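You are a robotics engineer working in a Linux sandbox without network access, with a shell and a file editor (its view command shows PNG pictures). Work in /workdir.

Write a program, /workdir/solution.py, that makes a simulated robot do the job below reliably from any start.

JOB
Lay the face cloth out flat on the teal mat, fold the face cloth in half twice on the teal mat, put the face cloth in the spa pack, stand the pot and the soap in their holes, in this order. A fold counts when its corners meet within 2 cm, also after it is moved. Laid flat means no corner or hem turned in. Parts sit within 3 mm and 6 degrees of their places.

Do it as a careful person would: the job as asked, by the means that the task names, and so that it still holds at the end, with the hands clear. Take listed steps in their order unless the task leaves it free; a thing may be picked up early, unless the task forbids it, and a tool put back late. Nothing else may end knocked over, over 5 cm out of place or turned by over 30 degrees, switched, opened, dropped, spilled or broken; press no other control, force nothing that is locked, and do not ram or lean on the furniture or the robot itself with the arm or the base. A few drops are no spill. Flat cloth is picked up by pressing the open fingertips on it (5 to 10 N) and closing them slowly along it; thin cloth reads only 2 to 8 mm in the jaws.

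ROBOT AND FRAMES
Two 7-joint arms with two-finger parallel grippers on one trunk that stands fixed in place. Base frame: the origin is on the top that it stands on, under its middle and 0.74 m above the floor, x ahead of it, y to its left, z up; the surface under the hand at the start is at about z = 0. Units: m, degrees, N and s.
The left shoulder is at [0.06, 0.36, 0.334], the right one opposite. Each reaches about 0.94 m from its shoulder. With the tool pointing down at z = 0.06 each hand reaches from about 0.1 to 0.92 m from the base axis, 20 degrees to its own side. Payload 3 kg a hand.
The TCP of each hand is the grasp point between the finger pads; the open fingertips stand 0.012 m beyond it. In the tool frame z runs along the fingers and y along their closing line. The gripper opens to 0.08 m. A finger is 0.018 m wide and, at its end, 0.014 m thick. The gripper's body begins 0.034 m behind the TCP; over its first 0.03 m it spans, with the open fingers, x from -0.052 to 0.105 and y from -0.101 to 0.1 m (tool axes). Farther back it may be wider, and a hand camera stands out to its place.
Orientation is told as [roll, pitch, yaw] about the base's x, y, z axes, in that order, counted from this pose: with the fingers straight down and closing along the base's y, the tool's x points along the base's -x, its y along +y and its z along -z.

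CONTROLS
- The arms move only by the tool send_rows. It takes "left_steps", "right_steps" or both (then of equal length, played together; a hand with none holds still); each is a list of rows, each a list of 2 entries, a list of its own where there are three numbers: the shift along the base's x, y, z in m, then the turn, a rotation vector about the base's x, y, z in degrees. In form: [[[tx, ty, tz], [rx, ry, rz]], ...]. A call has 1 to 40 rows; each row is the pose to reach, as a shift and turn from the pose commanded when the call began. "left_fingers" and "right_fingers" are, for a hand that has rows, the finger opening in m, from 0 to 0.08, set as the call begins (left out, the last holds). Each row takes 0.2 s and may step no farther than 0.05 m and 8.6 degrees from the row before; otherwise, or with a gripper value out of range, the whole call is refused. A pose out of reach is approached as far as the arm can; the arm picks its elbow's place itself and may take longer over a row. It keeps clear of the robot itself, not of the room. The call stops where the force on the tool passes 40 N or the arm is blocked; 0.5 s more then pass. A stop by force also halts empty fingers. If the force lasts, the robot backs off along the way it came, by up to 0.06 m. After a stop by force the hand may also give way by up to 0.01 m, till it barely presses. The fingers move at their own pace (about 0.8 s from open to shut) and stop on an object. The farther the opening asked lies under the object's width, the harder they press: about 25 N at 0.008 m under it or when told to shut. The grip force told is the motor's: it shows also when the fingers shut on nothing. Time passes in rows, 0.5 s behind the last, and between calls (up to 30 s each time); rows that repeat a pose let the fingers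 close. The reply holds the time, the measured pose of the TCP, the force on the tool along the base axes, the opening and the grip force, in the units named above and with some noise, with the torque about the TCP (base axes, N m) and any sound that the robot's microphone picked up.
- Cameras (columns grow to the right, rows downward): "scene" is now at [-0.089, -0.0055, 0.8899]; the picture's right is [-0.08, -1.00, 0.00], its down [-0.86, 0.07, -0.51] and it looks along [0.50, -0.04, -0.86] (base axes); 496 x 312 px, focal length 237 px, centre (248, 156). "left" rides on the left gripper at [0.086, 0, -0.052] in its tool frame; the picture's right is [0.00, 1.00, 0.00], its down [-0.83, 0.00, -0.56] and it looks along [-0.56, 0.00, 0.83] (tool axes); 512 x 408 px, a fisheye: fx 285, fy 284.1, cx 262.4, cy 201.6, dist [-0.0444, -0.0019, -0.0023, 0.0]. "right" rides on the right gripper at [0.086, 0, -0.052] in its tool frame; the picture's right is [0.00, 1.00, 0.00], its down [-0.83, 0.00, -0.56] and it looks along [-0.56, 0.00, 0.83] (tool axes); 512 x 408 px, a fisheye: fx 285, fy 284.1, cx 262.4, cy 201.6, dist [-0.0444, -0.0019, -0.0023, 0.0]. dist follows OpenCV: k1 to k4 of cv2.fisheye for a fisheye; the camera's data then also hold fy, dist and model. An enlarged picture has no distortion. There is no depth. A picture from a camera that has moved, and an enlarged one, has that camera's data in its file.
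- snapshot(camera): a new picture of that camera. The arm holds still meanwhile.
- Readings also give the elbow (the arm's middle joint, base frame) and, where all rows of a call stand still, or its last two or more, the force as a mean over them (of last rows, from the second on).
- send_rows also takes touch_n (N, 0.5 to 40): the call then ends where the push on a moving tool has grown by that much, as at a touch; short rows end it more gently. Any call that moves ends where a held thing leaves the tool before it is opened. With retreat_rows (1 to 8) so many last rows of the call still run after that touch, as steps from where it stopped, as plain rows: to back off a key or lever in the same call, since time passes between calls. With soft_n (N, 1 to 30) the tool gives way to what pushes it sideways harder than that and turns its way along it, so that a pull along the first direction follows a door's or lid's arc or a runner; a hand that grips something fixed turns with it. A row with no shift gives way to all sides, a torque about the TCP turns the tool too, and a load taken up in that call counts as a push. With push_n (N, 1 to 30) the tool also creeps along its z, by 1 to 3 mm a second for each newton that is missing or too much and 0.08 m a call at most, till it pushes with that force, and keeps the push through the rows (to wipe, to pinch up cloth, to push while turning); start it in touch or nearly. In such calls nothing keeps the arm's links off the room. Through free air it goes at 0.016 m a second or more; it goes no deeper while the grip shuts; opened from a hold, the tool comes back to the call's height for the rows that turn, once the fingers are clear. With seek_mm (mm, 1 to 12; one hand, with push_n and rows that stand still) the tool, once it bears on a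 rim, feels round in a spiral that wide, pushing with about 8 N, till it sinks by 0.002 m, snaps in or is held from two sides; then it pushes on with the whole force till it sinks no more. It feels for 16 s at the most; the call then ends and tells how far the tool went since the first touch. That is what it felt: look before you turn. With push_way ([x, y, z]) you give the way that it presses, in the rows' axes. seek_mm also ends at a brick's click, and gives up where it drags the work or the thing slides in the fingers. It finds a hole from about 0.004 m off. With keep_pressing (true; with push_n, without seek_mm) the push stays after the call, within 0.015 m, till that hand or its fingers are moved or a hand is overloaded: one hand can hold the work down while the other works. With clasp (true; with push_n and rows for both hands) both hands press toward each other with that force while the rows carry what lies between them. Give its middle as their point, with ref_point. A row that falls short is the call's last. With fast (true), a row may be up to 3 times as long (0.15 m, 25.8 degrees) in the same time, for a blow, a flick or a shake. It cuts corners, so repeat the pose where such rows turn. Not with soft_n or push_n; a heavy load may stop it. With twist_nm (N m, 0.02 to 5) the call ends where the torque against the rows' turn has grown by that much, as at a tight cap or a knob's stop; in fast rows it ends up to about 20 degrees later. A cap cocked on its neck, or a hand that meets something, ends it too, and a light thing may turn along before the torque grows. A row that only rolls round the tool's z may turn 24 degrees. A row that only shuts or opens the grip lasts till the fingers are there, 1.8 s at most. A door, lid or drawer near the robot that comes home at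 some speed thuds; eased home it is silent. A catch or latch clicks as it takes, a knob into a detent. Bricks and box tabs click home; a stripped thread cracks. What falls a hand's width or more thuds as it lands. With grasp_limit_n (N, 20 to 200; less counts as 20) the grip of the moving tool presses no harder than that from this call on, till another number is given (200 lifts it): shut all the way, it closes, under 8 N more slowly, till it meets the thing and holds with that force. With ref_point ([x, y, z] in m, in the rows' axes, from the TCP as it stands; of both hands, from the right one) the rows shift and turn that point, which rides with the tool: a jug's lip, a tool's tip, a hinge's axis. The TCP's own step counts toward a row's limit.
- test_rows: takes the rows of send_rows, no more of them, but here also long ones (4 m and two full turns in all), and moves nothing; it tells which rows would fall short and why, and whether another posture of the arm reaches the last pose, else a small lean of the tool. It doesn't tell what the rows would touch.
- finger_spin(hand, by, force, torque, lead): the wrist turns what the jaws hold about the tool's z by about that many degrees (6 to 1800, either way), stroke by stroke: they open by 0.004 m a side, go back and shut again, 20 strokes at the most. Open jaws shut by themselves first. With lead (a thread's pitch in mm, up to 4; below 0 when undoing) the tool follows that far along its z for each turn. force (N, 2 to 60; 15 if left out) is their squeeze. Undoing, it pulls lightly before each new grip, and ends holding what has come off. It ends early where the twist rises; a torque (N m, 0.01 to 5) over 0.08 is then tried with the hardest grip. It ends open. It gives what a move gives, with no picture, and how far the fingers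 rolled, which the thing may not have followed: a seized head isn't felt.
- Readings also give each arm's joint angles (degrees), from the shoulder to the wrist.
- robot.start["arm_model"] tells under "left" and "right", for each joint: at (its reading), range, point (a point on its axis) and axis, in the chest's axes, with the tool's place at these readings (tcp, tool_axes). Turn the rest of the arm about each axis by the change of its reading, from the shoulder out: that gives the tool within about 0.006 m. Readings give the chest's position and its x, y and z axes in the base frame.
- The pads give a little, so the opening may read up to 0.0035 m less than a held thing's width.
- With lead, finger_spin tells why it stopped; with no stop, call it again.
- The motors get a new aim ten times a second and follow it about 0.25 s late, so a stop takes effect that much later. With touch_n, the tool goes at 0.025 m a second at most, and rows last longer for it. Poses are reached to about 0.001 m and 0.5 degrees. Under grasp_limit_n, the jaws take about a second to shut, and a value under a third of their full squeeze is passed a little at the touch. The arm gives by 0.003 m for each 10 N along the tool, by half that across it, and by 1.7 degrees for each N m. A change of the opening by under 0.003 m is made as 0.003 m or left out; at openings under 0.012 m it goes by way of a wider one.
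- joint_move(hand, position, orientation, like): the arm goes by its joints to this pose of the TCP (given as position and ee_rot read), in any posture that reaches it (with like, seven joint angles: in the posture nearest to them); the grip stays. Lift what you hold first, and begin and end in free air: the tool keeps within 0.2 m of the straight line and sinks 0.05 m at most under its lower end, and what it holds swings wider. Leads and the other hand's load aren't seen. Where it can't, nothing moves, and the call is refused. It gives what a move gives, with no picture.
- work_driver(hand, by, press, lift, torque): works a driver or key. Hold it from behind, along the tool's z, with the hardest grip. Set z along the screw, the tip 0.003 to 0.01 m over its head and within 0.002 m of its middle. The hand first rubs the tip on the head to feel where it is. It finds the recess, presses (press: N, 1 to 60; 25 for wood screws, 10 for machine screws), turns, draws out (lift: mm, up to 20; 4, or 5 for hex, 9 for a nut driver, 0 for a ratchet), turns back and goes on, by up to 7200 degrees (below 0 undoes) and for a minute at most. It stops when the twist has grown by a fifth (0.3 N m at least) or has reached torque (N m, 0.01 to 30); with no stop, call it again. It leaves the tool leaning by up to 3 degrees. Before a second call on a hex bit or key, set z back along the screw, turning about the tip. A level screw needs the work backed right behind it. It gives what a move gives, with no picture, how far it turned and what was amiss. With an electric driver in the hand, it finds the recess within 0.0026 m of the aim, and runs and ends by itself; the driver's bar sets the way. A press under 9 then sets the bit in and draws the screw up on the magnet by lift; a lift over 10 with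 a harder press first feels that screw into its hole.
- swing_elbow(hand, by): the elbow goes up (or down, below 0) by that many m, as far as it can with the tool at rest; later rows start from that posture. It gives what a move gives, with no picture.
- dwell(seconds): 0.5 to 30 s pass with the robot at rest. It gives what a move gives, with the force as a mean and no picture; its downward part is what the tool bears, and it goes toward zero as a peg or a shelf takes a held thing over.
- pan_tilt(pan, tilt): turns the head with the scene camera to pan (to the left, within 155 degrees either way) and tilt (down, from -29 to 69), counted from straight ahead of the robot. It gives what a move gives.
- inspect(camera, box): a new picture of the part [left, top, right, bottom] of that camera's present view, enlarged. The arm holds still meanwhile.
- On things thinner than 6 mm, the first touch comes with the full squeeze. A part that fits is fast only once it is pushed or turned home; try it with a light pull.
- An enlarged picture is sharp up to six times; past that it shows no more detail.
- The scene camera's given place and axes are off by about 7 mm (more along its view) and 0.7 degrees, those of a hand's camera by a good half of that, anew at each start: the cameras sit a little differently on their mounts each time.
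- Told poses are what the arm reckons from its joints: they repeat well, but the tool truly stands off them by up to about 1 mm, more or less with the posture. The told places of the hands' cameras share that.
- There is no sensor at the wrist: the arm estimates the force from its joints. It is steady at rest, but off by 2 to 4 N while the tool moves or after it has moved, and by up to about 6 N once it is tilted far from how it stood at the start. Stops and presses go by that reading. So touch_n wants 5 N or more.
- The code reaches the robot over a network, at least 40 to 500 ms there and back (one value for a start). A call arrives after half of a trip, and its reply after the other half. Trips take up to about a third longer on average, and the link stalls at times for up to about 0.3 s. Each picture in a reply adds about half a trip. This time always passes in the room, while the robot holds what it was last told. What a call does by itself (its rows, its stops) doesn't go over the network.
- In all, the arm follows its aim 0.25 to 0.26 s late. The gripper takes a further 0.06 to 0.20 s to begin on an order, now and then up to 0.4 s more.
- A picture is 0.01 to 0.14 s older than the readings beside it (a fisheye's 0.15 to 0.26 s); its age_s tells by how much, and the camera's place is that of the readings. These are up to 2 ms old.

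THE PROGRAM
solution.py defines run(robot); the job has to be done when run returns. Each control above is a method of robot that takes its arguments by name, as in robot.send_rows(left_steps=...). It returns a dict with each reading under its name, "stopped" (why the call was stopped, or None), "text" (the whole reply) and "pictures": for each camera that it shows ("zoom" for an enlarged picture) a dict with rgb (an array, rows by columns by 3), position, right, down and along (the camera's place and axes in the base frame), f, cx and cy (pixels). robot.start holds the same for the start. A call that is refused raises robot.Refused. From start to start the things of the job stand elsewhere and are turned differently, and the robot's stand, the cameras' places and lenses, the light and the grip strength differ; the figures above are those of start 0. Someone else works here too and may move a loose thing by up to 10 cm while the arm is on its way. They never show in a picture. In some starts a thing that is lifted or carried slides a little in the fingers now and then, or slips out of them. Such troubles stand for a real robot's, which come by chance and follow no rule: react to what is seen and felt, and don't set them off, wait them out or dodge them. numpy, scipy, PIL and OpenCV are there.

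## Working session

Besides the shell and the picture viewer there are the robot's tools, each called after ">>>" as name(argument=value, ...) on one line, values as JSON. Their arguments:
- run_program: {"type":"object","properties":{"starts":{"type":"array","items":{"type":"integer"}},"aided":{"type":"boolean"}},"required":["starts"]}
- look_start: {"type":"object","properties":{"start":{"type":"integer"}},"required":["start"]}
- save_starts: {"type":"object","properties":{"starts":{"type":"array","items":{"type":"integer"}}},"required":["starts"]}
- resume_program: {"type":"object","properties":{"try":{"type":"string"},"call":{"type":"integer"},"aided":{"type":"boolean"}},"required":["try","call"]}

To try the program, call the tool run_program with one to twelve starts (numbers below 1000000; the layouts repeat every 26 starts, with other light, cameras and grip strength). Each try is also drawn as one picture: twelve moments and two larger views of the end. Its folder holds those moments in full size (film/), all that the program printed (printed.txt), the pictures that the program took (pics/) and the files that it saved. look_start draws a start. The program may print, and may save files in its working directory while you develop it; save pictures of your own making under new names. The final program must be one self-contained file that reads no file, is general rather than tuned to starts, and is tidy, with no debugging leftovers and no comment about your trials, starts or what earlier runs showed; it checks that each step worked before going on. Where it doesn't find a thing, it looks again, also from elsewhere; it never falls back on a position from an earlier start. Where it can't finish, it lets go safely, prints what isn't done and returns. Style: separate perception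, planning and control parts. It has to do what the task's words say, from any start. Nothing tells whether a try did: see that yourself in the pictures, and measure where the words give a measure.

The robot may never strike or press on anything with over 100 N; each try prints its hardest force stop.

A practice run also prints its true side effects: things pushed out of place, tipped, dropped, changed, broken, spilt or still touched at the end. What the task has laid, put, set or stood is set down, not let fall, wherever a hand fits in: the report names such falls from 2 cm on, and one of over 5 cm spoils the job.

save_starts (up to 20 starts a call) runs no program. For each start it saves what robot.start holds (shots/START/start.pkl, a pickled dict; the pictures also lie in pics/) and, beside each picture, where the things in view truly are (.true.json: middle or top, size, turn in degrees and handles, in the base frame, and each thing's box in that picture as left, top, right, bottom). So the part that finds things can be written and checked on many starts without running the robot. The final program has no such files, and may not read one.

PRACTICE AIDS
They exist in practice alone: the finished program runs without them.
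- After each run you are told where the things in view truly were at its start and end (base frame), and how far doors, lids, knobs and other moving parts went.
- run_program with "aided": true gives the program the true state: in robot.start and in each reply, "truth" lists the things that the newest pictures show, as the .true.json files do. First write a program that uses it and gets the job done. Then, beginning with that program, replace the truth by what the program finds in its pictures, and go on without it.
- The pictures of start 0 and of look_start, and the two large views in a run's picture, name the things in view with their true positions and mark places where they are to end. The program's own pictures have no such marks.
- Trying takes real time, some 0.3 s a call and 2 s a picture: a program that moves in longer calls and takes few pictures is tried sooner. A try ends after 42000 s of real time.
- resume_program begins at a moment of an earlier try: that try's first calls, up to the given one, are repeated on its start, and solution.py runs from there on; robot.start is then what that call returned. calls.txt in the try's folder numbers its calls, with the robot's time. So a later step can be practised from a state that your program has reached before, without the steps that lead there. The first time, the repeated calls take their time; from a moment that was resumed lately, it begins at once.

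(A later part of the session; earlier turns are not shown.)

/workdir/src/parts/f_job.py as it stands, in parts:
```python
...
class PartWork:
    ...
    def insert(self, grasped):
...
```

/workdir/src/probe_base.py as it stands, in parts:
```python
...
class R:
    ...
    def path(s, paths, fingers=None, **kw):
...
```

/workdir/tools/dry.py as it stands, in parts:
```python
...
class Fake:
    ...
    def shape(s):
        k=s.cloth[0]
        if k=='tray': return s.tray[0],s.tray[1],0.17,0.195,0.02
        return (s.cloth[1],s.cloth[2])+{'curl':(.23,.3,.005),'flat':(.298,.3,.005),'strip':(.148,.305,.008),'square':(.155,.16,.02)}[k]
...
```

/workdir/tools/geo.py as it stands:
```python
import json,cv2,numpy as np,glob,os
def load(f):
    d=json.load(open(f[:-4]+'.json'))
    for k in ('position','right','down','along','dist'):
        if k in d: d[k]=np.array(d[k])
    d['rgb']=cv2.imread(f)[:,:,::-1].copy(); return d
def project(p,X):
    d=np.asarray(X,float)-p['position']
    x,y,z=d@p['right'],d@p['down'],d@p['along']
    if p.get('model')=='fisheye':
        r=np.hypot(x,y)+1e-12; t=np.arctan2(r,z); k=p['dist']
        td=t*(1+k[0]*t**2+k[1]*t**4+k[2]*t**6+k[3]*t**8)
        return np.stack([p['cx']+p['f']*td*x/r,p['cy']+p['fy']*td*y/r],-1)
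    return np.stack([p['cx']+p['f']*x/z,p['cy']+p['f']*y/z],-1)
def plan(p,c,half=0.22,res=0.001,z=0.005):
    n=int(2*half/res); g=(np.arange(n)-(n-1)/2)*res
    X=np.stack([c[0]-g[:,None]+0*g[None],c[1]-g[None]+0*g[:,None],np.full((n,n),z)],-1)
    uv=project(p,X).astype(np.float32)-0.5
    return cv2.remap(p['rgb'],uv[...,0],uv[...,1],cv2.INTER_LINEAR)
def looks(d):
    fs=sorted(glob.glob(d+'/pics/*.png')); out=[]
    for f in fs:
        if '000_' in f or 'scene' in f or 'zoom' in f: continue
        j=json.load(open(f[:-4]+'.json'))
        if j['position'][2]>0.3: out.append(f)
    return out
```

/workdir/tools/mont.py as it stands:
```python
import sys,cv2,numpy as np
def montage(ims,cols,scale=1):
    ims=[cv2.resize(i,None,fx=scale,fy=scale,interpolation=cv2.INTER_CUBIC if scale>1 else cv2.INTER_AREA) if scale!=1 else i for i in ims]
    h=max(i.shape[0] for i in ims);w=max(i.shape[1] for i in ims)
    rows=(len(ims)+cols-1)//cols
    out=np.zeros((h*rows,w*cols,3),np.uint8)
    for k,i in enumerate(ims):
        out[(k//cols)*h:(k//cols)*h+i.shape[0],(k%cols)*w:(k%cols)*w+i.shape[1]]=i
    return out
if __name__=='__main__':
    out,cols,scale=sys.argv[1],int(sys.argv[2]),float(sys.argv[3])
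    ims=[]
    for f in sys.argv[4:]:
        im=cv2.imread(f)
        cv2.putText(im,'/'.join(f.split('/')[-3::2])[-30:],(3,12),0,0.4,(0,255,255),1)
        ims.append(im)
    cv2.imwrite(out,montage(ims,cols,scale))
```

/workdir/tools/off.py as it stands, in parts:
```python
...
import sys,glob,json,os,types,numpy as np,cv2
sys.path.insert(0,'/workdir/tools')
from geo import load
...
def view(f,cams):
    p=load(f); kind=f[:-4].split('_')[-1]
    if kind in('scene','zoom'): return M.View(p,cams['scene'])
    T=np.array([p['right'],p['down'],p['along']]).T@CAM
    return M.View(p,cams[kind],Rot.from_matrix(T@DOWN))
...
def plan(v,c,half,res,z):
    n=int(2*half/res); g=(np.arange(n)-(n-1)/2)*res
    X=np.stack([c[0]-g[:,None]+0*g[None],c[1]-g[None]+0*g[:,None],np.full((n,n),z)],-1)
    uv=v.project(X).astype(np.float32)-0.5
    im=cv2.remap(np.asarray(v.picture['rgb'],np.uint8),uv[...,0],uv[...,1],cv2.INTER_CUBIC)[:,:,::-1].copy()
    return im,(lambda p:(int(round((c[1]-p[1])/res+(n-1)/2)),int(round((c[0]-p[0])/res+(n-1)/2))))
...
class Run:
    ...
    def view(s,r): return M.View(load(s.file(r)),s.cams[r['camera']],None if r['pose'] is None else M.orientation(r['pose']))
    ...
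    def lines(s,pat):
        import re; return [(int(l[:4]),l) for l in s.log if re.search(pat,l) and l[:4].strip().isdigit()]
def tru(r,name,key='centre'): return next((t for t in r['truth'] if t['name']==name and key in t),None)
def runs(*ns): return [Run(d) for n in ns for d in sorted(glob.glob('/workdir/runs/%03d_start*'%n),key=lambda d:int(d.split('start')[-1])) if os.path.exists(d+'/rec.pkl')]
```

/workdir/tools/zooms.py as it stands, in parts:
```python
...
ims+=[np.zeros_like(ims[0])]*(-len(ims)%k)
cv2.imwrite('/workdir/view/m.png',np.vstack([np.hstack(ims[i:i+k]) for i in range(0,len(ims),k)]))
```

>>> run_program(starts=[78,79,80,81,82,83,84,85,86,87,88,90], aided=true)

```text
start 78: the program ran to its end; ended at 530 s after 267 calls; force stops 0; side effects: none; picture: runs/031_start78/film.png
truly, at the start (base frame, m): face cloth middle [0.298, -0.378, 0.018], its own corners [[0.174, -0.421, 0.016], [0.349, -0.494, 0.007], [0.415, -0.358, 0.007], [0.242, -0.256, 0.011]], 40% lying open; teal mat top [0.5, -0.11, 0.0], turned 90.0 degrees; spa pack top [0.576, 0.206, 0.004], turned 85.0 degrees; spa pack middle [0.579, 0.244, 0.018], turned 85.0 degrees; night cream pot middle [0.403, 0.186, 0.016], turned 102.0 degrees; boxed soap middle [0.375, 0.302, 0.014], turned 14.0 degrees; face cloth tray middle [0.299, -0.377, 0.02], turned 67.0 degrees
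truly, at the end (base frame, m): face cloth middle [0.505, -0.122, 0.007], its own corners [[0.568, -0.274, 0.003], [0.568, 0.019, 0.003], [0.58, 0.021, 0.003], [0.57, -0.269, 0.01]], 52% lying open; teal mat top [0.5, -0.11, 0.0], turned 90.0 degrees; spa pack top [0.576, 0.206, 0.004], turned 85.0 degrees; spa pack middle [0.579, 0.244, 0.018], turned 85.0 degrees; night cream pot middle [0.403, 0.186, 0.016], turned 102.0 degrees; boxed soap middle [0.375, 0.302, 0.014], turned 14.0 degrees; face cloth tray middle [0.302, -0.376, 0.02], turned 67.0 degrees

start 79: the program ran to its end; ended at 508 s after 290 calls; force stops 0; side effects: none; picture: runs/031_start79/film.png
truly, at the start (base frame, m): face cloth middle [0.292, -0.282, 0.018], its own corners [[0.208, -0.384, 0.016], [0.396, -0.355, 0.007], [0.381, -0.204, 0.007], [0.181, -0.207, 0.011]], 40% lying open; teal mat top [0.5, -0.01, 0.0], turned 90.0 degrees; spa pack top [0.567, 0.307, 0.004], turned 90.0 degrees; spa pack middle [0.567, 0.345, 0.018], turned 90.0 degrees; night cream pot middle [0.375, 0.287, 0.016], turned 88.0 degrees; boxed soap middle [0.387, 0.362, 0.014], turned 117.0 degrees; face cloth tray middle [0.292, -0.28, 0.02], turned 99.0 degrees
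truly, at the end (base frame, m): face cloth middle [0.505, 0.055, 0.015], its own corners [[0.579, 0.135, 0.006], [0.573, 0.123, 0.003], [0.567, 0.052, 0.027], [0.577, 0.074, 0.046]], 25% lying open; teal mat top [0.5, -0.01, 0.0], turned 90.0 degrees; spa pack top [0.567, 0.307, 0.004], turned 90.0 degrees; spa pack middle [0.567, 0.345, 0.018], turned 90.0 degrees; night cream pot middle [0.375, 0.287, 0.016], turned 88.0 degrees; boxed soap middle [0.387, 0.362, 0.014], turned 117.0 degrees; face cloth tray middle [0.292, -0.278, 0.02], turned 99.0 degrees

start 80: the program ran to its end; ended at 585 s after 322 calls; force stops 0; side effects: none; picture: runs/031_start80/film.png
truly, at the start (base frame, m): face cloth middle [0.415, -0.277, 0.018], its own corners [[0.288, -0.312, 0.016], [0.457, -0.396, 0.007], [0.533, -0.265, 0.007], [0.367, -0.152, 0.011]], 40% lying open; teal mat top [0.5, -0.06, 0.0], turned 90.0 degrees; spa pack top [0.544, 0.489, 0.004], turned -81.0 degrees; spa pack middle [0.551, 0.452, 0.018], turned -81.0 degrees; night cream pot middle [0.418, 0.243, 0.016], turned 101.0 degrees; boxed soap middle [0.347, 0.32, 0.014], turned -52.0 degrees; face cloth tray middle [0.416, -0.276, 0.02], turned 64.0 degrees
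truly, at the end (base frame, m): face cloth middle [0.504, 0.009, 0.014], its own corners [[0.577, 0.082, 0.008], [0.579, 0.093, 0.019], [0.566, 0.022, 0.049], [0.571, 0.071, 0.003]], 27% lying open; teal mat top [0.5, -0.06, 0.0], turned 90.0 degrees; spa pack top [0.545, 0.489, 0.004], turned -81.0 degrees; spa pack middle [0.551, 0.452, 0.018], turned -81.0 degrees; night cream pot middle [0.418, 0.243, 0.016], turned 101.0 degrees; boxed soap middle [0.347, 0.32, 0.014], turned -52.0 degrees; face cloth tray middle [0.425, -0.276, 0.02], turned 61.0 degrees

start 81: the program ran to its end; ended at 713 s after 335 calls; force stops 0; side effects: none; picture: runs/031_start81/film.png
truly, at the start (base frame, m): face cloth middle [0.413, -0.247, 0.018], its own corners [[0.392, -0.378, 0.016], [0.54, -0.259, 0.007], [0.452, -0.136, 0.007], [0.28, -0.239, 0.011]], 40% lying open; teal mat top [0.5, -0.01, 0.0], turned 90.0 degrees; spa pack top [0.577, 0.306, 0.004], turned 87.0 degrees; spa pack middle [0.579, 0.344, 0.018], turned 87.0 degrees; night cream pot middle [0.401, 0.279, 0.016], turned 80.0 degrees; boxed soap middle [0.369, 0.351, 0.014], turned 114.0 degrees; face cloth tray middle [0.413, -0.246, 0.02], turned 129.0 degrees
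truly, at the end (base frame, m): face cloth middle [0.503, 0.057, 0.012], its own corners [[0.572, 0.123, 0.023], [0.579, 0.131, 0.02], [0.577, 0.129, 0.008], [0.569, 0.119, 0.003]], 28% lying open; teal mat top [0.5, -0.01, 0.0], turned 90.0 degrees; spa pack top [0.577, 0.306, 0.004], turned 87.0 degrees; spa pack middle [0.579, 0.344, 0.018], turned 87.0 degrees; night cream pot middle [0.401, 0.279, 0.016], turned 80.0 degrees; boxed soap middle [0.369, 0.351, 0.014], turned 114.0 degrees; face cloth tray middle [0.407, -0.25, 0.02], turned 129.0 degrees

start 82: the program ran to its end; ended at 680 s after 346 calls; force stops 0; side effects: none; picture: runs/031_start82/film.png
truly, at the start (base frame, m): face cloth middle [0.322, -0.268, 0.018], its own corners [[0.191, -0.284, 0.016], [0.346, -0.393, 0.007], [0.441, -0.274, 0.007], [0.294, -0.137, 0.011]], 40% lying open; teal mat top [0.5, -0.01, 0.0], turned 90.0 degrees; spa pack top [0.575, 0.305, 0.004], turned 89.0 degrees; spa pack middle [0.576, 0.343, 0.018], turned 89.0 degrees; night cream pot middle [0.41, 0.259, 0.016], turned 104.0 degrees; boxed soap middle [0.379, 0.374, 0.014], turned -87.0 degrees
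truly, at the end (base frame, m): face cloth middle [0.491, -0.002, 0.013], its own corners [[0.609, 0.014, 0.007], [0.591, -0.089, 0.003], [0.3, -0.03, 0.004], [0.563, -0.048, 0.02]], 43% lying open; teal mat top [0.5, -0.01, 0.0], turned 90.0 degrees; spa pack top [0.575, 0.305, 0.004], turned 89.0 degrees; spa pack middle [0.576, 0.343, 0.018], turned 89.0 degrees; night cream pot middle [0.41, 0.259, 0.016], turned 104.0 degrees; boxed soap middle [0.379, 0.374, 0.014], turned -87.0 degrees; face cloth tray middle [0.328, -0.27, 0.02], turned 54.0 degrees

start 83: the program ran to its end; ended at 608 s after 353 calls; force stops 0; side effects: none; picture: runs/031_start83/film.png
truly, at the start (base frame, m): face cloth middle [0.379, -0.3, 0.018], its own corners [[0.293, -0.4, 0.016], [0.481, -0.376, 0.007], [0.471, -0.225, 0.007], [0.27, -0.223, 0.011]], 39% lying open; teal mat top [0.5, -0.01, 0.0], turned 90.0 degrees; spa pack top [0.577, 0.412, 0.004], turned -99.0 degrees; spa pack middle [0.571, 0.375, 0.018], turned -99.0 degrees; night cream pot middle [0.387, 0.277, 0.016], turned 86.0 degrees; boxed soap middle [0.338, 0.359, 0.014], turned -166.0 degrees; face cloth tray middle [0.38, -0.299, 0.02], turned 97.0 degrees
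truly, at the end (base frame, m): face cloth middle [0.549, 0.434, 0.026], its own corners [[0.581, 0.354, 0.026], [0.543, 0.368, 0.007], [0.56, 0.344, 0.007], [0.575, 0.342, 0.012]], 21% lying open; teal mat top [0.5, -0.01, 0.0], turned 90.0 degrees; spa pack top [0.577, 0.412, 0.004], turned -99.0 degrees; spa pack middle [0.571, 0.375, 0.018], turned -99.0 degrees; night cream pot middle [0.387, 0.277, 0.016], turned 86.0 degrees; boxed soap middle [0.338, 0.359, 0.014], turned -166.0 degrees; face cloth tray middle [0.38, -0.299, 0.02], turned 97.0 degrees

start 84: the program ran to its end; ended at 629 s after 349 calls; force stops 0; side effects: none; picture: runs/031_start84/film.png
truly, at the start (base frame, m): face cloth middle [0.28, -0.318, 0.018], its own corners [[0.19, -0.414, 0.016], [0.379, -0.398, 0.007], [0.375, -0.247, 0.007], [0.175, -0.237, 0.011]], 40% lying open; teal mat top [0.5, -0.01, 0.0], turned 90.0 degrees; spa pack top [0.559, 0.308, 0.004], turned 80.0 degrees; spa pack middle [0.565, 0.345, 0.018], turned 80.0 degrees; night cream pot middle [0.371, 0.248, 0.016], turned 94.0 degrees; boxed soap middle [0.33, 0.356, 0.014], turned 54.0 degrees; face cloth tray middle [0.281, -0.317, 0.02], turned 95.0 degrees
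truly, at the end (base frame, m): face cloth middle [0.56, 0.3, 0.024], its own corners [[0.624, 0.365, 0.007], [0.609, 0.37, 0.017], [0.614, 0.366, 0.021], [0.6, 0.375, 0.007]], 22% lying open; teal mat top [0.5, -0.01, 0.0], turned 90.0 degrees; spa pack top [0.555, 0.308, 0.004], turned 80.0 degrees; spa pack middle [0.561, 0.346, 0.018], turned 80.0 degrees; night cream pot middle [0.371, 0.248, 0.016], turned 94.0 degrees; boxed soap middle [0.33, 0.356, 0.014], turned 54.0 degrees; face cloth tray middle [0.281, -0.317, 0.02], turned 95.0 degrees

start 85: the program ran to its end; ended at 708 s after 319 calls; force stops 0; side effects: none; picture: runs/031_start85/film.png
truly, at the start (base frame, m): face cloth middle [0.469, -0.233, 0.018], its own corners [[0.422, -0.355, 0.016], [0.591, -0.27, 0.007], [0.53, -0.131, 0.007], [0.341, -0.196, 0.011]], 40% lying open; teal mat top [0.5, -0.01, 0.0], turned 90.0 degrees; spa pack top [0.579, 0.299, 0.004], turned 91.0 degrees; spa pack middle [0.578, 0.337, 0.018], turned 91.0 degrees; night cream pot middle [0.414, 0.274, 0.016], turned 92.0 degrees; boxed soap middle [0.361, 0.355, 0.014], turned 111.0 degrees; face cloth tray middle [0.47, -0.231, 0.02], turned 117.0 degrees
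truly, at the end (base frame, m): face cloth middle [0.475, -0.051, 0.015], its own corners [[0.519, -0.087, 0.068], [0.522, -0.091, 0.004], [0.521, -0.096, 0.005], [0.523, -0.097, 0.016]], 25% lying open; teal mat top [0.5, -0.01, 0.0], turned 90.0 degrees; spa pack top [0.579, 0.299, 0.004], turned 91.0 degrees; spa pack middle [0.578, 0.337, 0.018], turned 91.0 degrees; night cream pot middle [0.414, 0.274, 0.016], turned 92.0 degrees; boxed soap middle [0.361, 0.355, 0.014], turned 111.0 degrees; face cloth tray middle [0.47, -0.232, 0.02], turned 117.0 degrees

start 86: the program ran to its end; ended at 492 s after 248 calls; force stops 0; side effects: none; picture: runs/031_start86/film.png
truly, at the start (base frame, m): face cloth middle [0.41, -0.317, 0.018], its own corners [[0.302, -0.393, 0.016], [0.49, -0.415, 0.007], [0.516, -0.266, 0.007], [0.322, -0.216, 0.011]], 40% lying open; teal mat top [0.5, -0.01, 0.0], turned 90.0 degrees; spa pack top [0.563, 0.307, 0.004], turned 88.0 degrees; spa pack middle [0.565, 0.345, 0.018], turned 88.0 degrees; night cream pot middle [0.408, 0.264, 0.016], turned 96.0 degrees; boxed soap middle [0.386, 0.364, 0.014], turned -144.0 degrees; face cloth tray middle [0.41, -0.316, 0.02], turned 83.0 degrees
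truly, at the end (base frame, m): face cloth middle [0.506, 0.011, 0.007], its own corners [[0.569, 0.166, 0.003], [0.572, 0.158, 0.008], [0.58, -0.132, 0.01], [0.579, -0.126, 0.003]], 52% lying open; teal mat top [0.5, -0.01, 0.0], turned 90.0 degrees; spa pack top [0.563, 0.307, 0.004], turned 88.0 degrees; spa pack middle [0.565, 0.345, 0.018], turned 88.0 degrees; night cream pot middle [0.408, 0.264, 0.016], turned 96.0 degrees; boxed soap middle [0.386, 0.364, 0.014], turned -144.0 degrees; face cloth tray middle [0.411, -0.316, 0.02], turned 83.0 degrees

start 87: the program ran to its end; ended at 660 s after 393 calls; force stops 0; side effects: none; picture: runs/031_start87/film.png
truly, at the start (base frame, m): face cloth middle [0.339, -0.248, 0.018], its own corners [[0.259, -0.352, 0.016], [0.445, -0.317, 0.007], [0.426, -0.167, 0.007], [0.226, -0.177, 0.011]], 40% lying open; teal mat top [0.5, -0.01, 0.0], turned 90.0 degrees; spa pack top [0.577, 0.302, 0.004], turned 93.0 degrees; spa pack middle [0.575, 0.34, 0.018], turned 93.0 degrees; night cream pot middle [0.405, 0.259, 0.016], turned 93.0 degrees; boxed soap middle [0.331, 0.392, 0.014], turned -48.0 degrees; face cloth tray middle [0.34, -0.246, 0.02], turned 101.0 degrees
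truly, at the end (base frame, m): face cloth middle [0.568, 0.283, 0.023], its own corners [[0.591, 0.371, 0.027], [0.604, 0.367, 0.015], [0.584, 0.364, 0.012], [0.584, 0.351, 0.007]], 21% lying open; teal mat top [0.5, -0.01, 0.0], turned 90.0 degrees; spa pack top [0.577, 0.302, 0.004], turned 93.0 degrees; spa pack middle [0.574, 0.34, 0.018], turned 93.0 degrees; night cream pot middle [0.405, 0.259, 0.016], turned 93.0 degrees; boxed soap middle [0.331, 0.392, 0.014], turned -48.0 degrees; face cloth tray middle [0.342, -0.247, 0.02], turned 100.0 degrees

start 88: the program ran to its end; ended at 615 s after 371 calls; force stops 0; side effects: none; picture: runs/031_start88/film.png
truly, at the start (base frame, m): face cloth middle [0.335, -0.284, 0.018], its own corners [[0.204, -0.298, 0.016], [0.357, -0.409, 0.007], [0.454, -0.292, 0.007], [0.309, -0.153, 0.011]], 40% lying open; teal mat top [0.5, -0.01, 0.0], turned 90.0 degrees; spa pack top [0.56, 0.305, 0.004], turned 86.0 degrees; spa pack middle [0.562, 0.343, 0.018], turned 86.0 degrees; night cream pot middle [0.395, 0.258, 0.016], turned 79.0 degrees; boxed soap middle [0.355, 0.358, 0.014], turned -21.0 degrees; face cloth tray middle [0.337, -0.284, 0.02], turned 54.0 degrees
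truly, at the end (base frame, m): face cloth middle [0.549, 0.292, 0.021], its own corners [[0.594, 0.365, 0.008], [0.606, 0.356, 0.017], [0.581, 0.371, 0.018], [0.631, 0.341, 0.011]], 24% lying open; teal mat top [0.5, -0.01, 0.0], turned 90.0 degrees; spa pack top [0.56, 0.305, 0.004], turned 86.0 degrees; spa pack middle [0.562, 0.343, 0.018], turned 86.0 degrees; night cream pot middle [0.395, 0.258, 0.016], turned 79.0 degrees; boxed soap middle [0.355, 0.358, 0.014], turned -21.0 degrees; face cloth tray middle [0.341, -0.285, 0.02], turned 54.0 degrees

start 90: the program ran to its end; ended at 651 s after 388 calls; force stops 0; side effects: none; picture: runs/031_start90/film.png
truly, at the start (base frame, m): face cloth middle [0.36, -0.246, 0.018], its own corners [[0.232, -0.279, 0.016], [0.4, -0.366, 0.007], [0.478, -0.236, 0.007], [0.314, -0.12, 0.011]], 40% lying open; teal mat top [0.5, -0.01, 0.0], turned 90.0 degrees; spa pack top [0.584, 0.3, 0.004], turned 94.0 degrees; spa pack middle [0.582, 0.338, 0.018], turned 94.0 degrees; night cream pot middle [0.381, 0.288, 0.016], turned 117.0 degrees; boxed soap middle [0.33, 0.363, 0.014], turned 68.0 degrees; face cloth tray middle [0.361, -0.245, 0.02], turned 63.0 degrees
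truly, at the end (base frame, m): face cloth middle [0.566, 0.312, 0.03], its own corners [[0.592, 0.232, 0.024], [0.605, 0.232, 0.03], [0.567, 0.228, 0.053], [0.588, 0.264, 0.007]], 18% lying open; teal mat top [0.5, -0.01, 0.0], turned 90.0 degrees; spa pack top [0.584, 0.3, 0.004], turned 94.0 degrees; spa pack middle [0.582, 0.338, 0.018], turned 94.0 degrees; night cream pot middle [0.381, 0.288, 0.016], turned 117.0 degrees; boxed soap middle [0.33, 0.363, 0.014], turned 68.0 degrees; face cloth tray middle [0.368, -0.247, 0.02], turned 63.0 degrees
```

```bash
cd /workdir; for s in 78 79 80 81 82 83 84 85 86 87 88 90; do echo "== $s"; grep -E "STR|LAY|VAR stow|SETBACK|ERROR" runs/031_start$s/log.txt | cut -c6-140 | sed -E 's/ +/ /g'; done
```

```text
== 78
 80.3 SETBACK a pose is out of reach
 113.1 SETBACK a pose is out of reach
 250.1 STR 1230 lean 30 top 18 side 1 moving [-11, 6] still [-12, 6]
 275.9 LAY before top 45 x [-12, 0, -8, 37] u [-5, 0, -2, -201] z [3, 7, 19, 3] S 204
 289.3 LAY turned top 45 x [-12, 0, -8, 32] u [-5, 0, -2, -202] z [3, 7, 19, 3] S 204
 319.1 SETBACK stopped in row 3 (right hand): the held thing left the tool; the commanded pose is now the measured one
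 452.3 SETBACK a pose is out of reach
 458.8 SETBACK a pose is out of reach
 468.9 STR 0321 lean 60 top 17 side -1 moving [1, 4] still [-12, 3]
 492.5 SETBACK the fingers caught too little of the cloth
== 79
 159.6 STR 1230 lean 45 top 17 side -1 moving [-12, -1] still [-10, -4]
 181.5 LAY before top 41 x [-10, 0, -6, -11] u [5, 0, 21, -6] z [4, 10, 17, 26] S 27
 192.1 LAY turned top 41 x [-10, 0, -5, -11] u [6, 0, 21, -5] z [4, 10, 17, 26] S 27
 210.0 VAR stow rep 0 along 0 inset 46 slew 0 side -1
 239.5 LAY stowed top 46 x [-5, 0, 0, -7] u [6, 0, 23, -9] z [8, 12, 15, 31] S 33
 245.2 VAR stow rep 1 along 30 inset 36 slew 25 side -1
 272.6 LAY stowed top 48 x [0, 0, 3, -5] u [5, 0, 24, -3] z [8, 13, 11, 29] S 28
 277.4 VAR stow rep 2 along 45 inset 58 slew 25 side -1
 301.9 LAY stowed top 61 x [-6, 0, 3, 5] u [4, 0, 32, 2] z [7, 10, 7, 22] S 33
 441.5 STR 2301 lean 30 top 18 side -1 moving [-11, 11] still [-7, 12]
 467.5 LAY turned top 50 x [-6, 0, -2, -12] u [-12, 0, -61, -83] z [3, 6, 46, 27] S 84
== 80
 160.1 STR 1230 lean 60 top 20 side 1 moving [6, 10] still [2, 7]
 183.0 LAY before top 39 x [2, 0, -3, 3] u [-5, 0, 1, -21] z [3, 8, 14, 23] S 23
 192.9 LAY turned top 39 x [2, 0, -3, 3] u [-5, 0, 1, -21] z [3, 8, 14, 23] S 23
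 211.7 VAR stow rep 0 along 0 inset 58 slew 25 side 1
 244.0 LAY stowed top 57 x [-2, 0, -6, 5] u [-3, 0, 1, -19] z [7, 12, 18, 23] S 23
 249.2 VAR stow rep 1 along 30 inset 46 slew 25 side 1
 278.8 LAY stowed top 64 x [-2, 0, -10, -1] u [-5, 0, 3, -21] z [7, 13, 18, 31] S 25
 286.1 VAR stow rep 2 along 0 inset 36 slew 0 side 1
 312.0 LAY stowed top 63 x [-3, 0, -8, 1] u [-1, 0, -2, -17] z [7, 12, 18, 27] S 17
 517.6 STR 2103 lean 45 top 16 side -1 moving [-10, 10] still [-6, 12]
 543.1 LAY turned top 51 x [-6, 0, 2, -10] u [-11, 0, 11, -60] z [3, 8, 19, 49] S 72
== 81
 215.3 STR 0123 lean 30 top 17 side -1 moving [-9, 12] still [-5, 6]
 239.3 LAY before top 40 x [-6, 0, -1, 1] u [-7, 0, 3, -11] z [3, 8, 13, 21] S 14
 250.5 LAY turned top 40 x [-6, 0, -1, 1] u [-7, 0, 3, -11] z [3, 8, 13, 21] S 14
 274.5 VAR stow rep 0 along 15 inset 36 slew 0 side -1
 309.4 LAY stowed top 50 x [-10, 0, -7, -7] u [-1, 0, 9, -2] z [7, 11, 18, 26] S 11
 317.7 VAR stow rep 1 along 30 inset 58 slew 0 side -1
 346.8 LAY stowed top 63 x [-8, 0, -3, -1] u [11, 0, 11, 2] z [7, 9, 13, 27] S 13
 355.6 VAR stow rep 2 along 0 inset 46 slew 0 side -1
 385.5 LAY stowed top 66 x [-15, 0, -6, -3] u [5, 0, 8, -3] z [7, 13, 18, 38] S 16
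 418.6 SETBACK something hard is under the fingers
 442.0 SETBACK something hard is under the fingers
 466.4 SETBACK something hard is under the fingers
 633.7 STR 0123 lean 60 top 19 side -1 moving [-6, 12] still [-9, 11]
 661.9 LAY turned top 42 x [-8, 0, 2, -5] u [-10, 0, 2, -6] z [3, 8, 20, 23] S 16
== 82
 171.9 STR 1230 lean 45 top 17 side 1 moving [-4, 7] still [-13, 4]
 196.0 LAY before top 41 x [-13, 0, -7, -6] u [-4, 0, 7, -16] z [3, 3, 17, 21] S 23
 206.4 LAY turned top 41 x [-13, 0, -7, -6] u [-4, 0, 7, -16] z [3, 3, 17, 21] S 23
 226.9 VAR stow rep 0 along 15 inset 46 slew 25 side 1
 255.2 LAY stowed top 50 x [-13, 0, -10, -7] u [0, 0, 13, -15] z [7, 7, 22, 24] S 28
 261.5 VAR stow rep 1 along 45 inset 36 slew 25 side 1
 288.9 LAY stowed top 54 x [-12, 0, -15, -14] u [1, 0, 16, -12] z [7, 8, 22, 25] S 28
 294.9 VAR stow rep 2 along 0 inset 58 slew 25 side 1
 323.0 LAY stowed top 55 x [-10, 0, -10, -4] u [-1, 0, 5, -27] z [7, 7, 26, 25] S 32
 454.4 SETBACK the fingers lost their hold
 643.0 SETBACK the cloth does not lie flat
== 83
 138.3 STR 1230 lean 60 top 18 side 1 moving [6, 4] still [-13, 7]
 159.8 LAY before top 36 x [-12, 0, 2, 12] u [-4, 0, 15, -4] z [3, 3, 8, 16] S 24
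 169.9 LAY turned top 36 x [-12, 0, 3, 12] u [-3, 0, 15, -5] z [3, 3, 8, 17] S 24
 189.3 VAR stow rep 0 along 15 inset 58 slew 25 side 1
 217.1 LAY stowed top 52 x [-16, 0, -4, 3] u [5, 0, 22, 6] z [7, 7, 11, 20] S 23
 223.1 VAR stow rep 1 along 45 inset 46 slew 0 side 1
 250.5 LAY stowed top 57 x [-17, 0, -2, 3] u [4, 0, 20, 6] z [7, 7, 11, 20] S 22
 256.1 VAR stow rep 2 along 15 inset 36 slew 25 side 1
 283.0 LAY stowed top 58 x [-16, 0, -4, 0] u [6, 0, 24, 10] z [7, 7, 10, 20] S 25
 395.3 SETBACK the fingers caught too little of the cloth
 449.3 STR 0321 lean 45 top 17 side -1 moving [-9, 12] still [-7, 15]
 470.7 LAY before top 37 x [-8, 0, 6, -6] u [-14, 0, 11, 7] z [3, 4, 10, 19] S 29
 480.8 LAY turned top 37 x [-8, 0, 6, -6] u [-14, 0, 11, 7] z [3, 4, 10, 19] S 29
 501.7 VAR stow rep 0 along 30 inset 58 slew 0 side -1
 532.6 LAY stowed top 52 x [-16, 0, -3, -10] u [-11, 0, 17, 11] z [7, 7, 15, 25] S 31
 538.8 VAR stow rep 1 along 0 inset 46 slew 0 side -1
 564.4 LAY stowed top 56 x [-15, 0, -2, -16] u [-16, 0, 15, 15] z [7, 7, 12, 21] S 34
 570.4 VAR stow rep 2 along 30 inset 36 slew 25 side -1
 596.1 LAY stowed top 63 x [-22, 0, 0, -12] u [-20, 0, 15, 20] z [7, 7, 12, 26] S 41
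== 84
 67.5 SETBACK a pose is out of reach
 174.8 STR 0123 lean 30 top 17 side 1 moving [-7, 0] still [-5, -3]
 200.3 LAY turned top 36 x [-6, 0, -4, -7] u [4, 0, 12, -5] z [5, 10, 19, 21] S 18
 220.1 VAR stow rep 0 along 30 inset 36 slew 25 side 1
 247.5 LAY stowed top 40 x [4, 0, -7, -13] u [-1, 0, 7, -11] z [9, 15, 24, 25] S 20
 253.5 VAR stow rep 1 along 45 inset 58 slew 25 side 1
 279.7 LAY stowed top 50 x [10, 0, -5, -19] u [-7, 0, 4, -6] z [8, 14, 23, 25] S 28
 285.4 VAR stow rep 2 along 15 inset 46 slew 0 side 1
 311.6 LAY stowed top 59 x [7, 0, -5, -14] u [-3, 0, 2, -6] z [9, 14, 23, 26] S 22
 360.4 SETBACK a pose is out of reach
 532.0 STR 3012 lean 60 top 18 side 1 moving [-13, 22] still [20, 27]
 559.9 LAY before top 37 x [18, 0, 14, 6] u [-24, 0, -11, -7] z [3, 3, 7, 16] S 29
 570.3 LAY turned top 37 x [17, 0, 14, 6] u [-24, 0, -11, -7] z [3, 3, 7, 16] S 29
 590.0 VAR stow rep 0 along 45 inset 36 slew 25 side 1
 616.7 LAY stowed top 52 x [9, 0, 4, 1] u [-24, 0, -15, -10] z [7, 7, 17, 21] S 26
== 85
 374.2 SETBACK the fingers lost their hold
 393.6 SETBACK the cloth does not lie flat
 618.2 STR 1230 lean 30 top 21 side 1 moving [-9, 15] still [-4, 13]
 644.1 LAY before top 45 x [-4, 0, -4, -10] u [-14, 0, -2, -14] z [3, 5, 15, 22] S 17
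 655.5 LAY turned top 45 x [-5, 0, -4, -11] u [-14, 0, -2, -14] z [3, 5, 15, 22] S 17
== 86
 158.2 STR 1230 lean 60 top 18 side 1 moving [-20, 4] still [-9, 4]
 185.9 LAY turned top 37 x [-8, 0, 4, -1] u [-4, 0, 15, -27] z [3, 8, 14, 19] S 42
 297.9 SETBACK the fingers caught too little of the cloth
 468.3 STR 3210 lean 45 top 18 side 1 moving [0, 7] still [-1, 6]
 488.1 SETBACK the fingers caught too little of the cloth
== 87
 147.8 STR 1230 lean 30 top 18 side 1 moving [-10, 8] still [2, 10]
 169.2 LAY before top 47 x [2, 0, -4, -10] u [-9, 0, 8, -12] z [3, 8, 15, 21] S 21
 179.2 LAY turned top 47 x [2, 0, -4, -10] u [-9, 0, 8, -12] z [3, 8, 15, 21] S 21
 196.7 VAR stow rep 0 along 45 inset 36 slew 25 side 1
 223.3 LAY stowed top 51 x [3, 0, -5, -8] u [-3, 0, 5, -19] z [7, 12, 20, 25] S 24
 227.8 VAR stow rep 1 along 0 inset 58 slew 25 side 1
 252.8 LAY stowed top 51 x [-1, 0, -9, -9] u [8, 0, 5, -15] z [7, 13, 20, 25] S 25
 257.5 VAR stow rep 2 along 30 inset 46 slew 0 side 1
 281.6 LAY stowed top 55 x [-7, 0, -13, -5] u [12, 0, 7, -20] z [7, 13, 20, 26] S 32
 371.8 SETBACK the fingers lost their hold
 483.6 STR 3210 lean 60 top 17 side 1 moving [0, 5] still [-6, 4]
 503.2 LAY before top 36 x [-7, 0, 3, 7] u [-4, 0, 16, 1] z [3, 8, 12, 25] S 22
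 512.9 LAY turned top 36 x [-7, 0, 4, 7] u [-4, 0, 16, 1] z [3, 8, 12, 25] S 22
 530.5 VAR stow rep 0 along 0 inset 36 slew 25 side 1
 556.8 LAY stowed top 42 x [-12, 0, -4, 5] u [4, 0, 21, 6] z [7, 12, 16, 28] S 21
 561.7 VAR stow rep 1 along 15 inset 58 slew 25 side 1
 587.3 LAY stowed top 53 x [-10, 0, -2, 5] u [-6, 0, 23, 12] z [7, 11, 13, 26] S 30
 591.9 VAR stow rep 2 along 45 inset 46 slew 0 side 1
 616.7 LAY stowed top 59 x [-13, 0, -3, 5] u [-4, 0, 20, 9] z [7, 12, 15, 27] S 26
== 88
 157.5 STR 1230 lean 45 top 17 side 1 moving [-19, 6] still [-11, 9]
 180.5 LAY before top 44 x [-11, 0, 0, -11] u [-7, 0, 4, -19] z [3, 8, 16, 20] S 25
 190.2 LAY turned top 44 x [-11, 0, 0, -11] u [-7, 0, 4, -19] z [3, 8, 16, 20] S 25
 207.6 VAR stow rep 0 along 45 inset 46 slew 25 side 1
 233.3 LAY stowed top 55 x [-18, 0, 1, -2] u [-7, 0, 3, -21] z [7, 7, 19, 23] S 24
 238.1 VAR stow rep 1 along 15 inset 36 slew 0 side 1
 263.3 LAY stowed top 56 x [-15, 0, 0, 1] u [-5, 0, 5, -22] z [7, 9, 19, 28] S 27
 267.9 VAR stow rep 2 along 30 inset 58 slew 25 side 1
 292.0 LAY stowed top 65 x [-21, 0, 2, -3] u [-29, 0, 9, -12] z [7, 7, 12, 24] S 44
 378.1 STR 3012 lean 30 top 17 side 1 moving [-11, 10] still [-10, 12]
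 395.6 SETBACK the fingers caught too little of the cloth
 442.7 STR 3012 lean 60 top 18 side 1 moving [2, 7] still [-4, 11]
 462.4 LAY before top 41 x [-5, 0, -6, 2] u [-9, 0, 6, -9] z [3, 7, 14, 18] S 17
 472.1 LAY turned top 41 x [-6, 0, -6, 1] u [-9, 0, 6, -9] z [3, 7, 14, 18] S 17
 489.3 VAR stow rep 0 along 0 inset 46 slew 25 side 1
 514.6 LAY stowed top 45 x [-18, 0, -6, 2] u [2, 0, 2, -16] z [8, 8, 18, 22] S 27
 519.3 VAR stow rep 1 along 30 inset 36 slew 25 side 1
 543.6 LAY stowed top 56 x [-19, 0, -9, 2] u [12, 0, 4, -19] z [9, 8, 19, 21] S 37
 548.2 VAR stow rep 2 along 45 inset 58 slew 25 side 1
 572.4 LAY stowed top 43 x [-27, 0, -10, 7] u [35, 0, 11, -12] z [11, 8, 17, 18] S 58
== 90
 155.1 STR 1230 lean 60 top 21 side 1 moving [-7, 10] still [9, 9]
 175.8 LAY before top 56 x [7, 0, -1, -1] u [-7, 0, 7, -17] z [3, 9, 15, 21] S 24
 185.5 LAY turned top 56 x [7, 0, -1, -1] u [-7, 0, 7, -17] z [3, 9, 15, 21] S 24
 205.4 VAR stow rep 0 along 45 inset 58 slew 25 side 1
 231.7 LAY stowed top 56 x [1, 0, -3, 1] u [-3, 0, 5, -19] z [7, 12, 19, 25] S 24
 237.0 VAR stow rep 1 along 15 inset 46 slew 0 side 1
 263.2 LAY stowed top 60 x [3, 0, -5, -1] u [-3, 0, 4, -17] z [7, 12, 19, 28] S 21
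 269.0 VAR stow rep 2 along 45 inset 36 slew 0 side 1
 294.7 LAY stowed top 63 x [5, 0, -3, -5] u [-5, 0, 1, -25] z [7, 13, 20, 24] S 27
 410.6 STR 2103 lean 45 top 17 side -1 moving [-5, 6] still [-14, 6]
 434.8 LAY turned top 30 x [-13, 0, -1, -2] u [-6, 0, 13, -3] z [3, 8, 17, 22] S 22
 452.3 VAR stow rep 0 along 0 inset 58 slew 25 side -1
 480.2 LAY stowed top 53 x [-12, 0, 1, 0] u [-3, 0, 12, -4] z [7, 12, 20, 25] S 20
 485.5 VAR stow rep 1 along 30 inset 46 slew 0 side -1
 509.8 LAY stowed top 62 x [-19, 0, 1, 0] u [7, 0, 13, -9] z [9, 8, 19, 23] S 24
 515.5 VAR stow rep 2 along 0 inset 36 slew 25 side -1
 541.4 LAY stowed top 60 x [-18, 0, -1, -2] u [4, 0, 12, -2] z [8, 9, 20, 25] S 19
 547.2 VAR stow rep 3 along 15 inset 58 slew 0 side -1
 572.0 LAY stowed top 56 x [-20, 0, -4, 2] u [3, 0, 15, -7] z [8, 9, 14, 32] S 24
 577.1 VAR stow rep 4 along 45 inset 46 slew 0 side -1
 606.5 LAY stowed top 62 x [-30, 0, -3, 9] u [-11, 0, 13, -23] z [7, 24, 30, 53] S 42
```

```bash
cd /workdir; cat > /tmp/cz.py <<'E'
import sys,re; sys.path.insert(0,'/workdir/tools')
from off import *
rows=[]
for R in runs(27,31):
    st=None
    for n,l in R.lines('STR|LAY turned'):
        if 'STR' in l: st=l; continue
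        m=re.search(r'STR (\d+).*side (-?1) moving \[(-?\d+), (-?\d+)\] still \[(-?\d+), (-?\d+)\]',st); name,side,mx,L,sx,Ls=m.groups()
        g=re.search(r'top +(\d+) x \[(.*?)\] u \[(.*?)\] z \[(.*?)\] S (\d+)',l); u=eval(g.group(3)); x=eval(g.group(2)); z=eval(g.group(4))
        rows.append((name,int(side),int(L),int(Ls),u[2]-u[3],int(L)+u[2]-u[3],int(g.group(1)),u[2],int(mx),x[3]-x[2],z[2],z[3],R.d[-11:],n,R))
rows.sort(key=lambda r:(r[0],r[5]))
for r in rows: print('%s side %2d L %3d Ls %3d T %3d SUM %3d top %d u3 %3d mx %3d x43 %3d z %d %d %s %d'%r[:-1])
ims=[]
for r in [r for r in rows if r[-3].startswith('031') and r[5]<50][:18]:
    R,n=r[-1],r[-2]; zs=[q for q in R.rec if q['n']>=n and q['control']=='inspect']
    a=zs[0]; t=tru(a,'face cloth'); im,px=plan(R.view(a),np.array(t['centre'][:2]),0.1,0.00085,0.02)
    im=np.clip((im.astype(float)-40)*1.4,0,255).astype(np.uint8); cv2.putText(im,'%s %s T%d sum%d'%(r[-3][-2:],r[0],r[4],r[5]),(3,12),0,0.45,(0,255,255),1)
    b=cv2.resize(cv2.imread(zs[2]['file'])[::-1,::-1],im.shape[1::-1]); ims.append(np.hstack([im,b]))
ims+=[np.zeros_like(ims[0])]*(-len(ims)%4)
cv2.imwrite('/workdir/view/m.png',np.vstack([np.hstack(ims[i:i+4]) for i in range(0,len(ims),4)]))
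E
python3 /tmp/cz.py
```

```text
0123 side  1 L   0 Ls  -3 T  17 SUM  17 top 36 u3  12 mx  -7 x43  -3 z 19 21 031_start84 103
0123 side -1 L  12 Ls  11 T   8 SUM  20 top 42 u3   2 mx  -6 x43  -7 z 20 23 031_start81 314
0123 side -1 L  12 Ls   6 T  14 SUM  26 top 40 u3   3 mx  -9 x43   2 z 13 21 031_start81 109
0321 side -1 L  12 Ls  15 T   4 SUM  16 top 37 u3  11 mx  -9 x43 -12 z 10 19 031_start83 274
0321 side -1 L  11 Ls  10 T  10 SUM  21 top 36 u3   3 mx  -9 x43  -5 z 22 23 027_start60 209
0321 side -1 L   8 Ls   6 T  17 SUM  25 top 37 u3  13 mx  -8 x43  -7 z 15 24 027_start61 247
0321 side -1 L  11 Ls   8 T  23 SUM  34 top 39 u3  -7 mx -13 x43  -8 z 23 32 027_start53 253
1032 side  1 L   6 Ls   8 T   9 SUM  15 top 40 u3  -7 mx  -9 x43  -6 z 15 22 027_start57 276
1032 side  1 L  11 Ls  12 T   5 SUM  16 top 39 u3  -7 mx -10 x43  -7 z 16 22 027_start62 242
1230 side  1 L   5 Ls   3 T  18 SUM  23 top 39 u3   2 mx  -9 x43  -8 z 20 23 027_start53 113
1230 side  1 L   4 Ls   2 T  20 SUM  24 top 43 u3   2 mx  -8 x43  -4 z 18 25 027_start54 114
1230 side  1 L   4 Ls   7 T  20 SUM  24 top 36 u3  15 mx   6 x43   9 z 8 17 031_start83 93
1230 side  1 L  12 Ls  10 T  13 SUM  25 top 49 u3 -12 mx  -9 x43 -12 z 17 22 027_start64 163
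1230 side -1 L  -1 Ls  -4 T  26 SUM  25 top 41 u3  21 mx -12 x43  -6 z 17 26 031_start79 104
1230 side  1 L   6 Ls   4 T  21 SUM  27 top 41 u3  -8 mx -14 x43  -7 z 13 20 027_start55 119
1230 side  1 L  15 Ls  13 T  12 SUM  27 top 45 u3  -2 mx  -9 x43  -7 z 15 22 031_start85 298
1230 side  1 L  10 Ls   5 T  18 SUM  28 top 42 u3  -2 mx -10 x43  -6 z 16 21 027_start56 109
1230 side  1 L   8 Ls  10 T  20 SUM  28 top 47 u3   8 mx -10 x43  -6 z 15 21 031_start87 101
1230 side  1 L   6 Ls   9 T  23 SUM  29 top 44 u3   4 mx -19 x43 -11 z 16 20 031_start88 104
1230 side  1 L  16 Ls  12 T  14 SUM  30 top 46 u3  -2 mx  -5 x43  -5 z 13 23 027_start62 109
1230 side  1 L   7 Ls   4 T  23 SUM  30 top 41 u3   7 mx  -4 x43   1 z 17 21 031_start82 103
1230 side  1 L  10 Ls   9 T  21 SUM  31 top 42 u3  -2 mx  -9 x43  -7 z 14 21 027_start61 109
1230 side  1 L  10 Ls   7 T  22 SUM  32 top 39 u3   1 mx   6 x43   6 z 14 23 031_start80 101
1230 side  1 L  13 Ls  12 T  21 SUM  34 top 45 u3  -9 mx  -6 x43  -5 z 15 26 027_start57 102
1230 side  1 L  10 Ls   9 T  24 SUM  34 top 56 u3   7 mx  -7 x43   0 z 15 21 031_start90 106
1230 side  1 L   4 Ls   4 T  42 SUM  46 top 37 u3  15 mx -20 x43  -5 z 14 19 031_start86 95
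1230 side  1 L   6 Ls   6 T 200 SUM 206 top 45 u3  -2 mx -11 x43  40 z 19 3 031_start78 153
2103 side -1 L   6 Ls   6 T  16 SUM  22 top 30 u3  13 mx  -5 x43  -1 z 17 22 031_start90 255
2103 side -1 L   4 Ls   7 T  64 SUM  68 top 54 u3   2 mx  -6 x43 -12 z 17 50 027_start60 134
2103 side -1 L   9 Ls  28 T  72 SUM  81 top 51 u3   2 mx  -7 x43 -14 z 23 47 027_start52 291
2103 side -1 L  10 Ls  12 T  71 SUM  81 top 51 u3  11 mx -10 x43 -12 z 19 49 031_start80 301
2103 side -1 L  10 Ls  11 T  76 SUM  86 top 51 u3   0 mx  -9 x43 -16 z 16 50 027_start60 348
2301 side -1 L   9 Ls  11 T   8 SUM  17 top 37 u3  -1 mx  -9 x43  -7 z 13 22 027_start52 166
2301 side -1 L   7 Ls  11 T  10 SUM  17 top 42 u3  -1 mx -10 x43  -8 z 14 24 027_start59 177
2301 side -1 L  12 Ls  15 T  17 SUM  29 top 45 u3   5 mx  -6 x43  -7 z 19 22 027_start58 365
2301 side -1 L  11 Ls  12 T  22 SUM  33 top 50 u3 -61 mx -11 x43 -10 z 46 27 031_start79 269
3012 side  1 L  22 Ls  27 T  -4 SUM  18 top 37 u3 -11 mx -13 x43  -8 z 7 16 031_start84 312
3012 side  1 L  11 Ls  12 T   9 SUM  20 top 38 u3  -2 mx -12 x43  -6 z 12 21 027_start58 192
3012 side  1 L   7 Ls  11 T  15 SUM  22 top 41 u3   6 mx   2 x43   7 z 14 18 031_start88 280
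3210 side  1 L   5 Ls   4 T  15 SUM  20 top 36 u3  16 mx   0 x43   3 z 12 25 031_start87 302
3210 side  1 L   9 Ls   8 T  19 SUM  28 top 40 u3  -5 mx -10 x43  -7 z 19 28 027_start59 318
```

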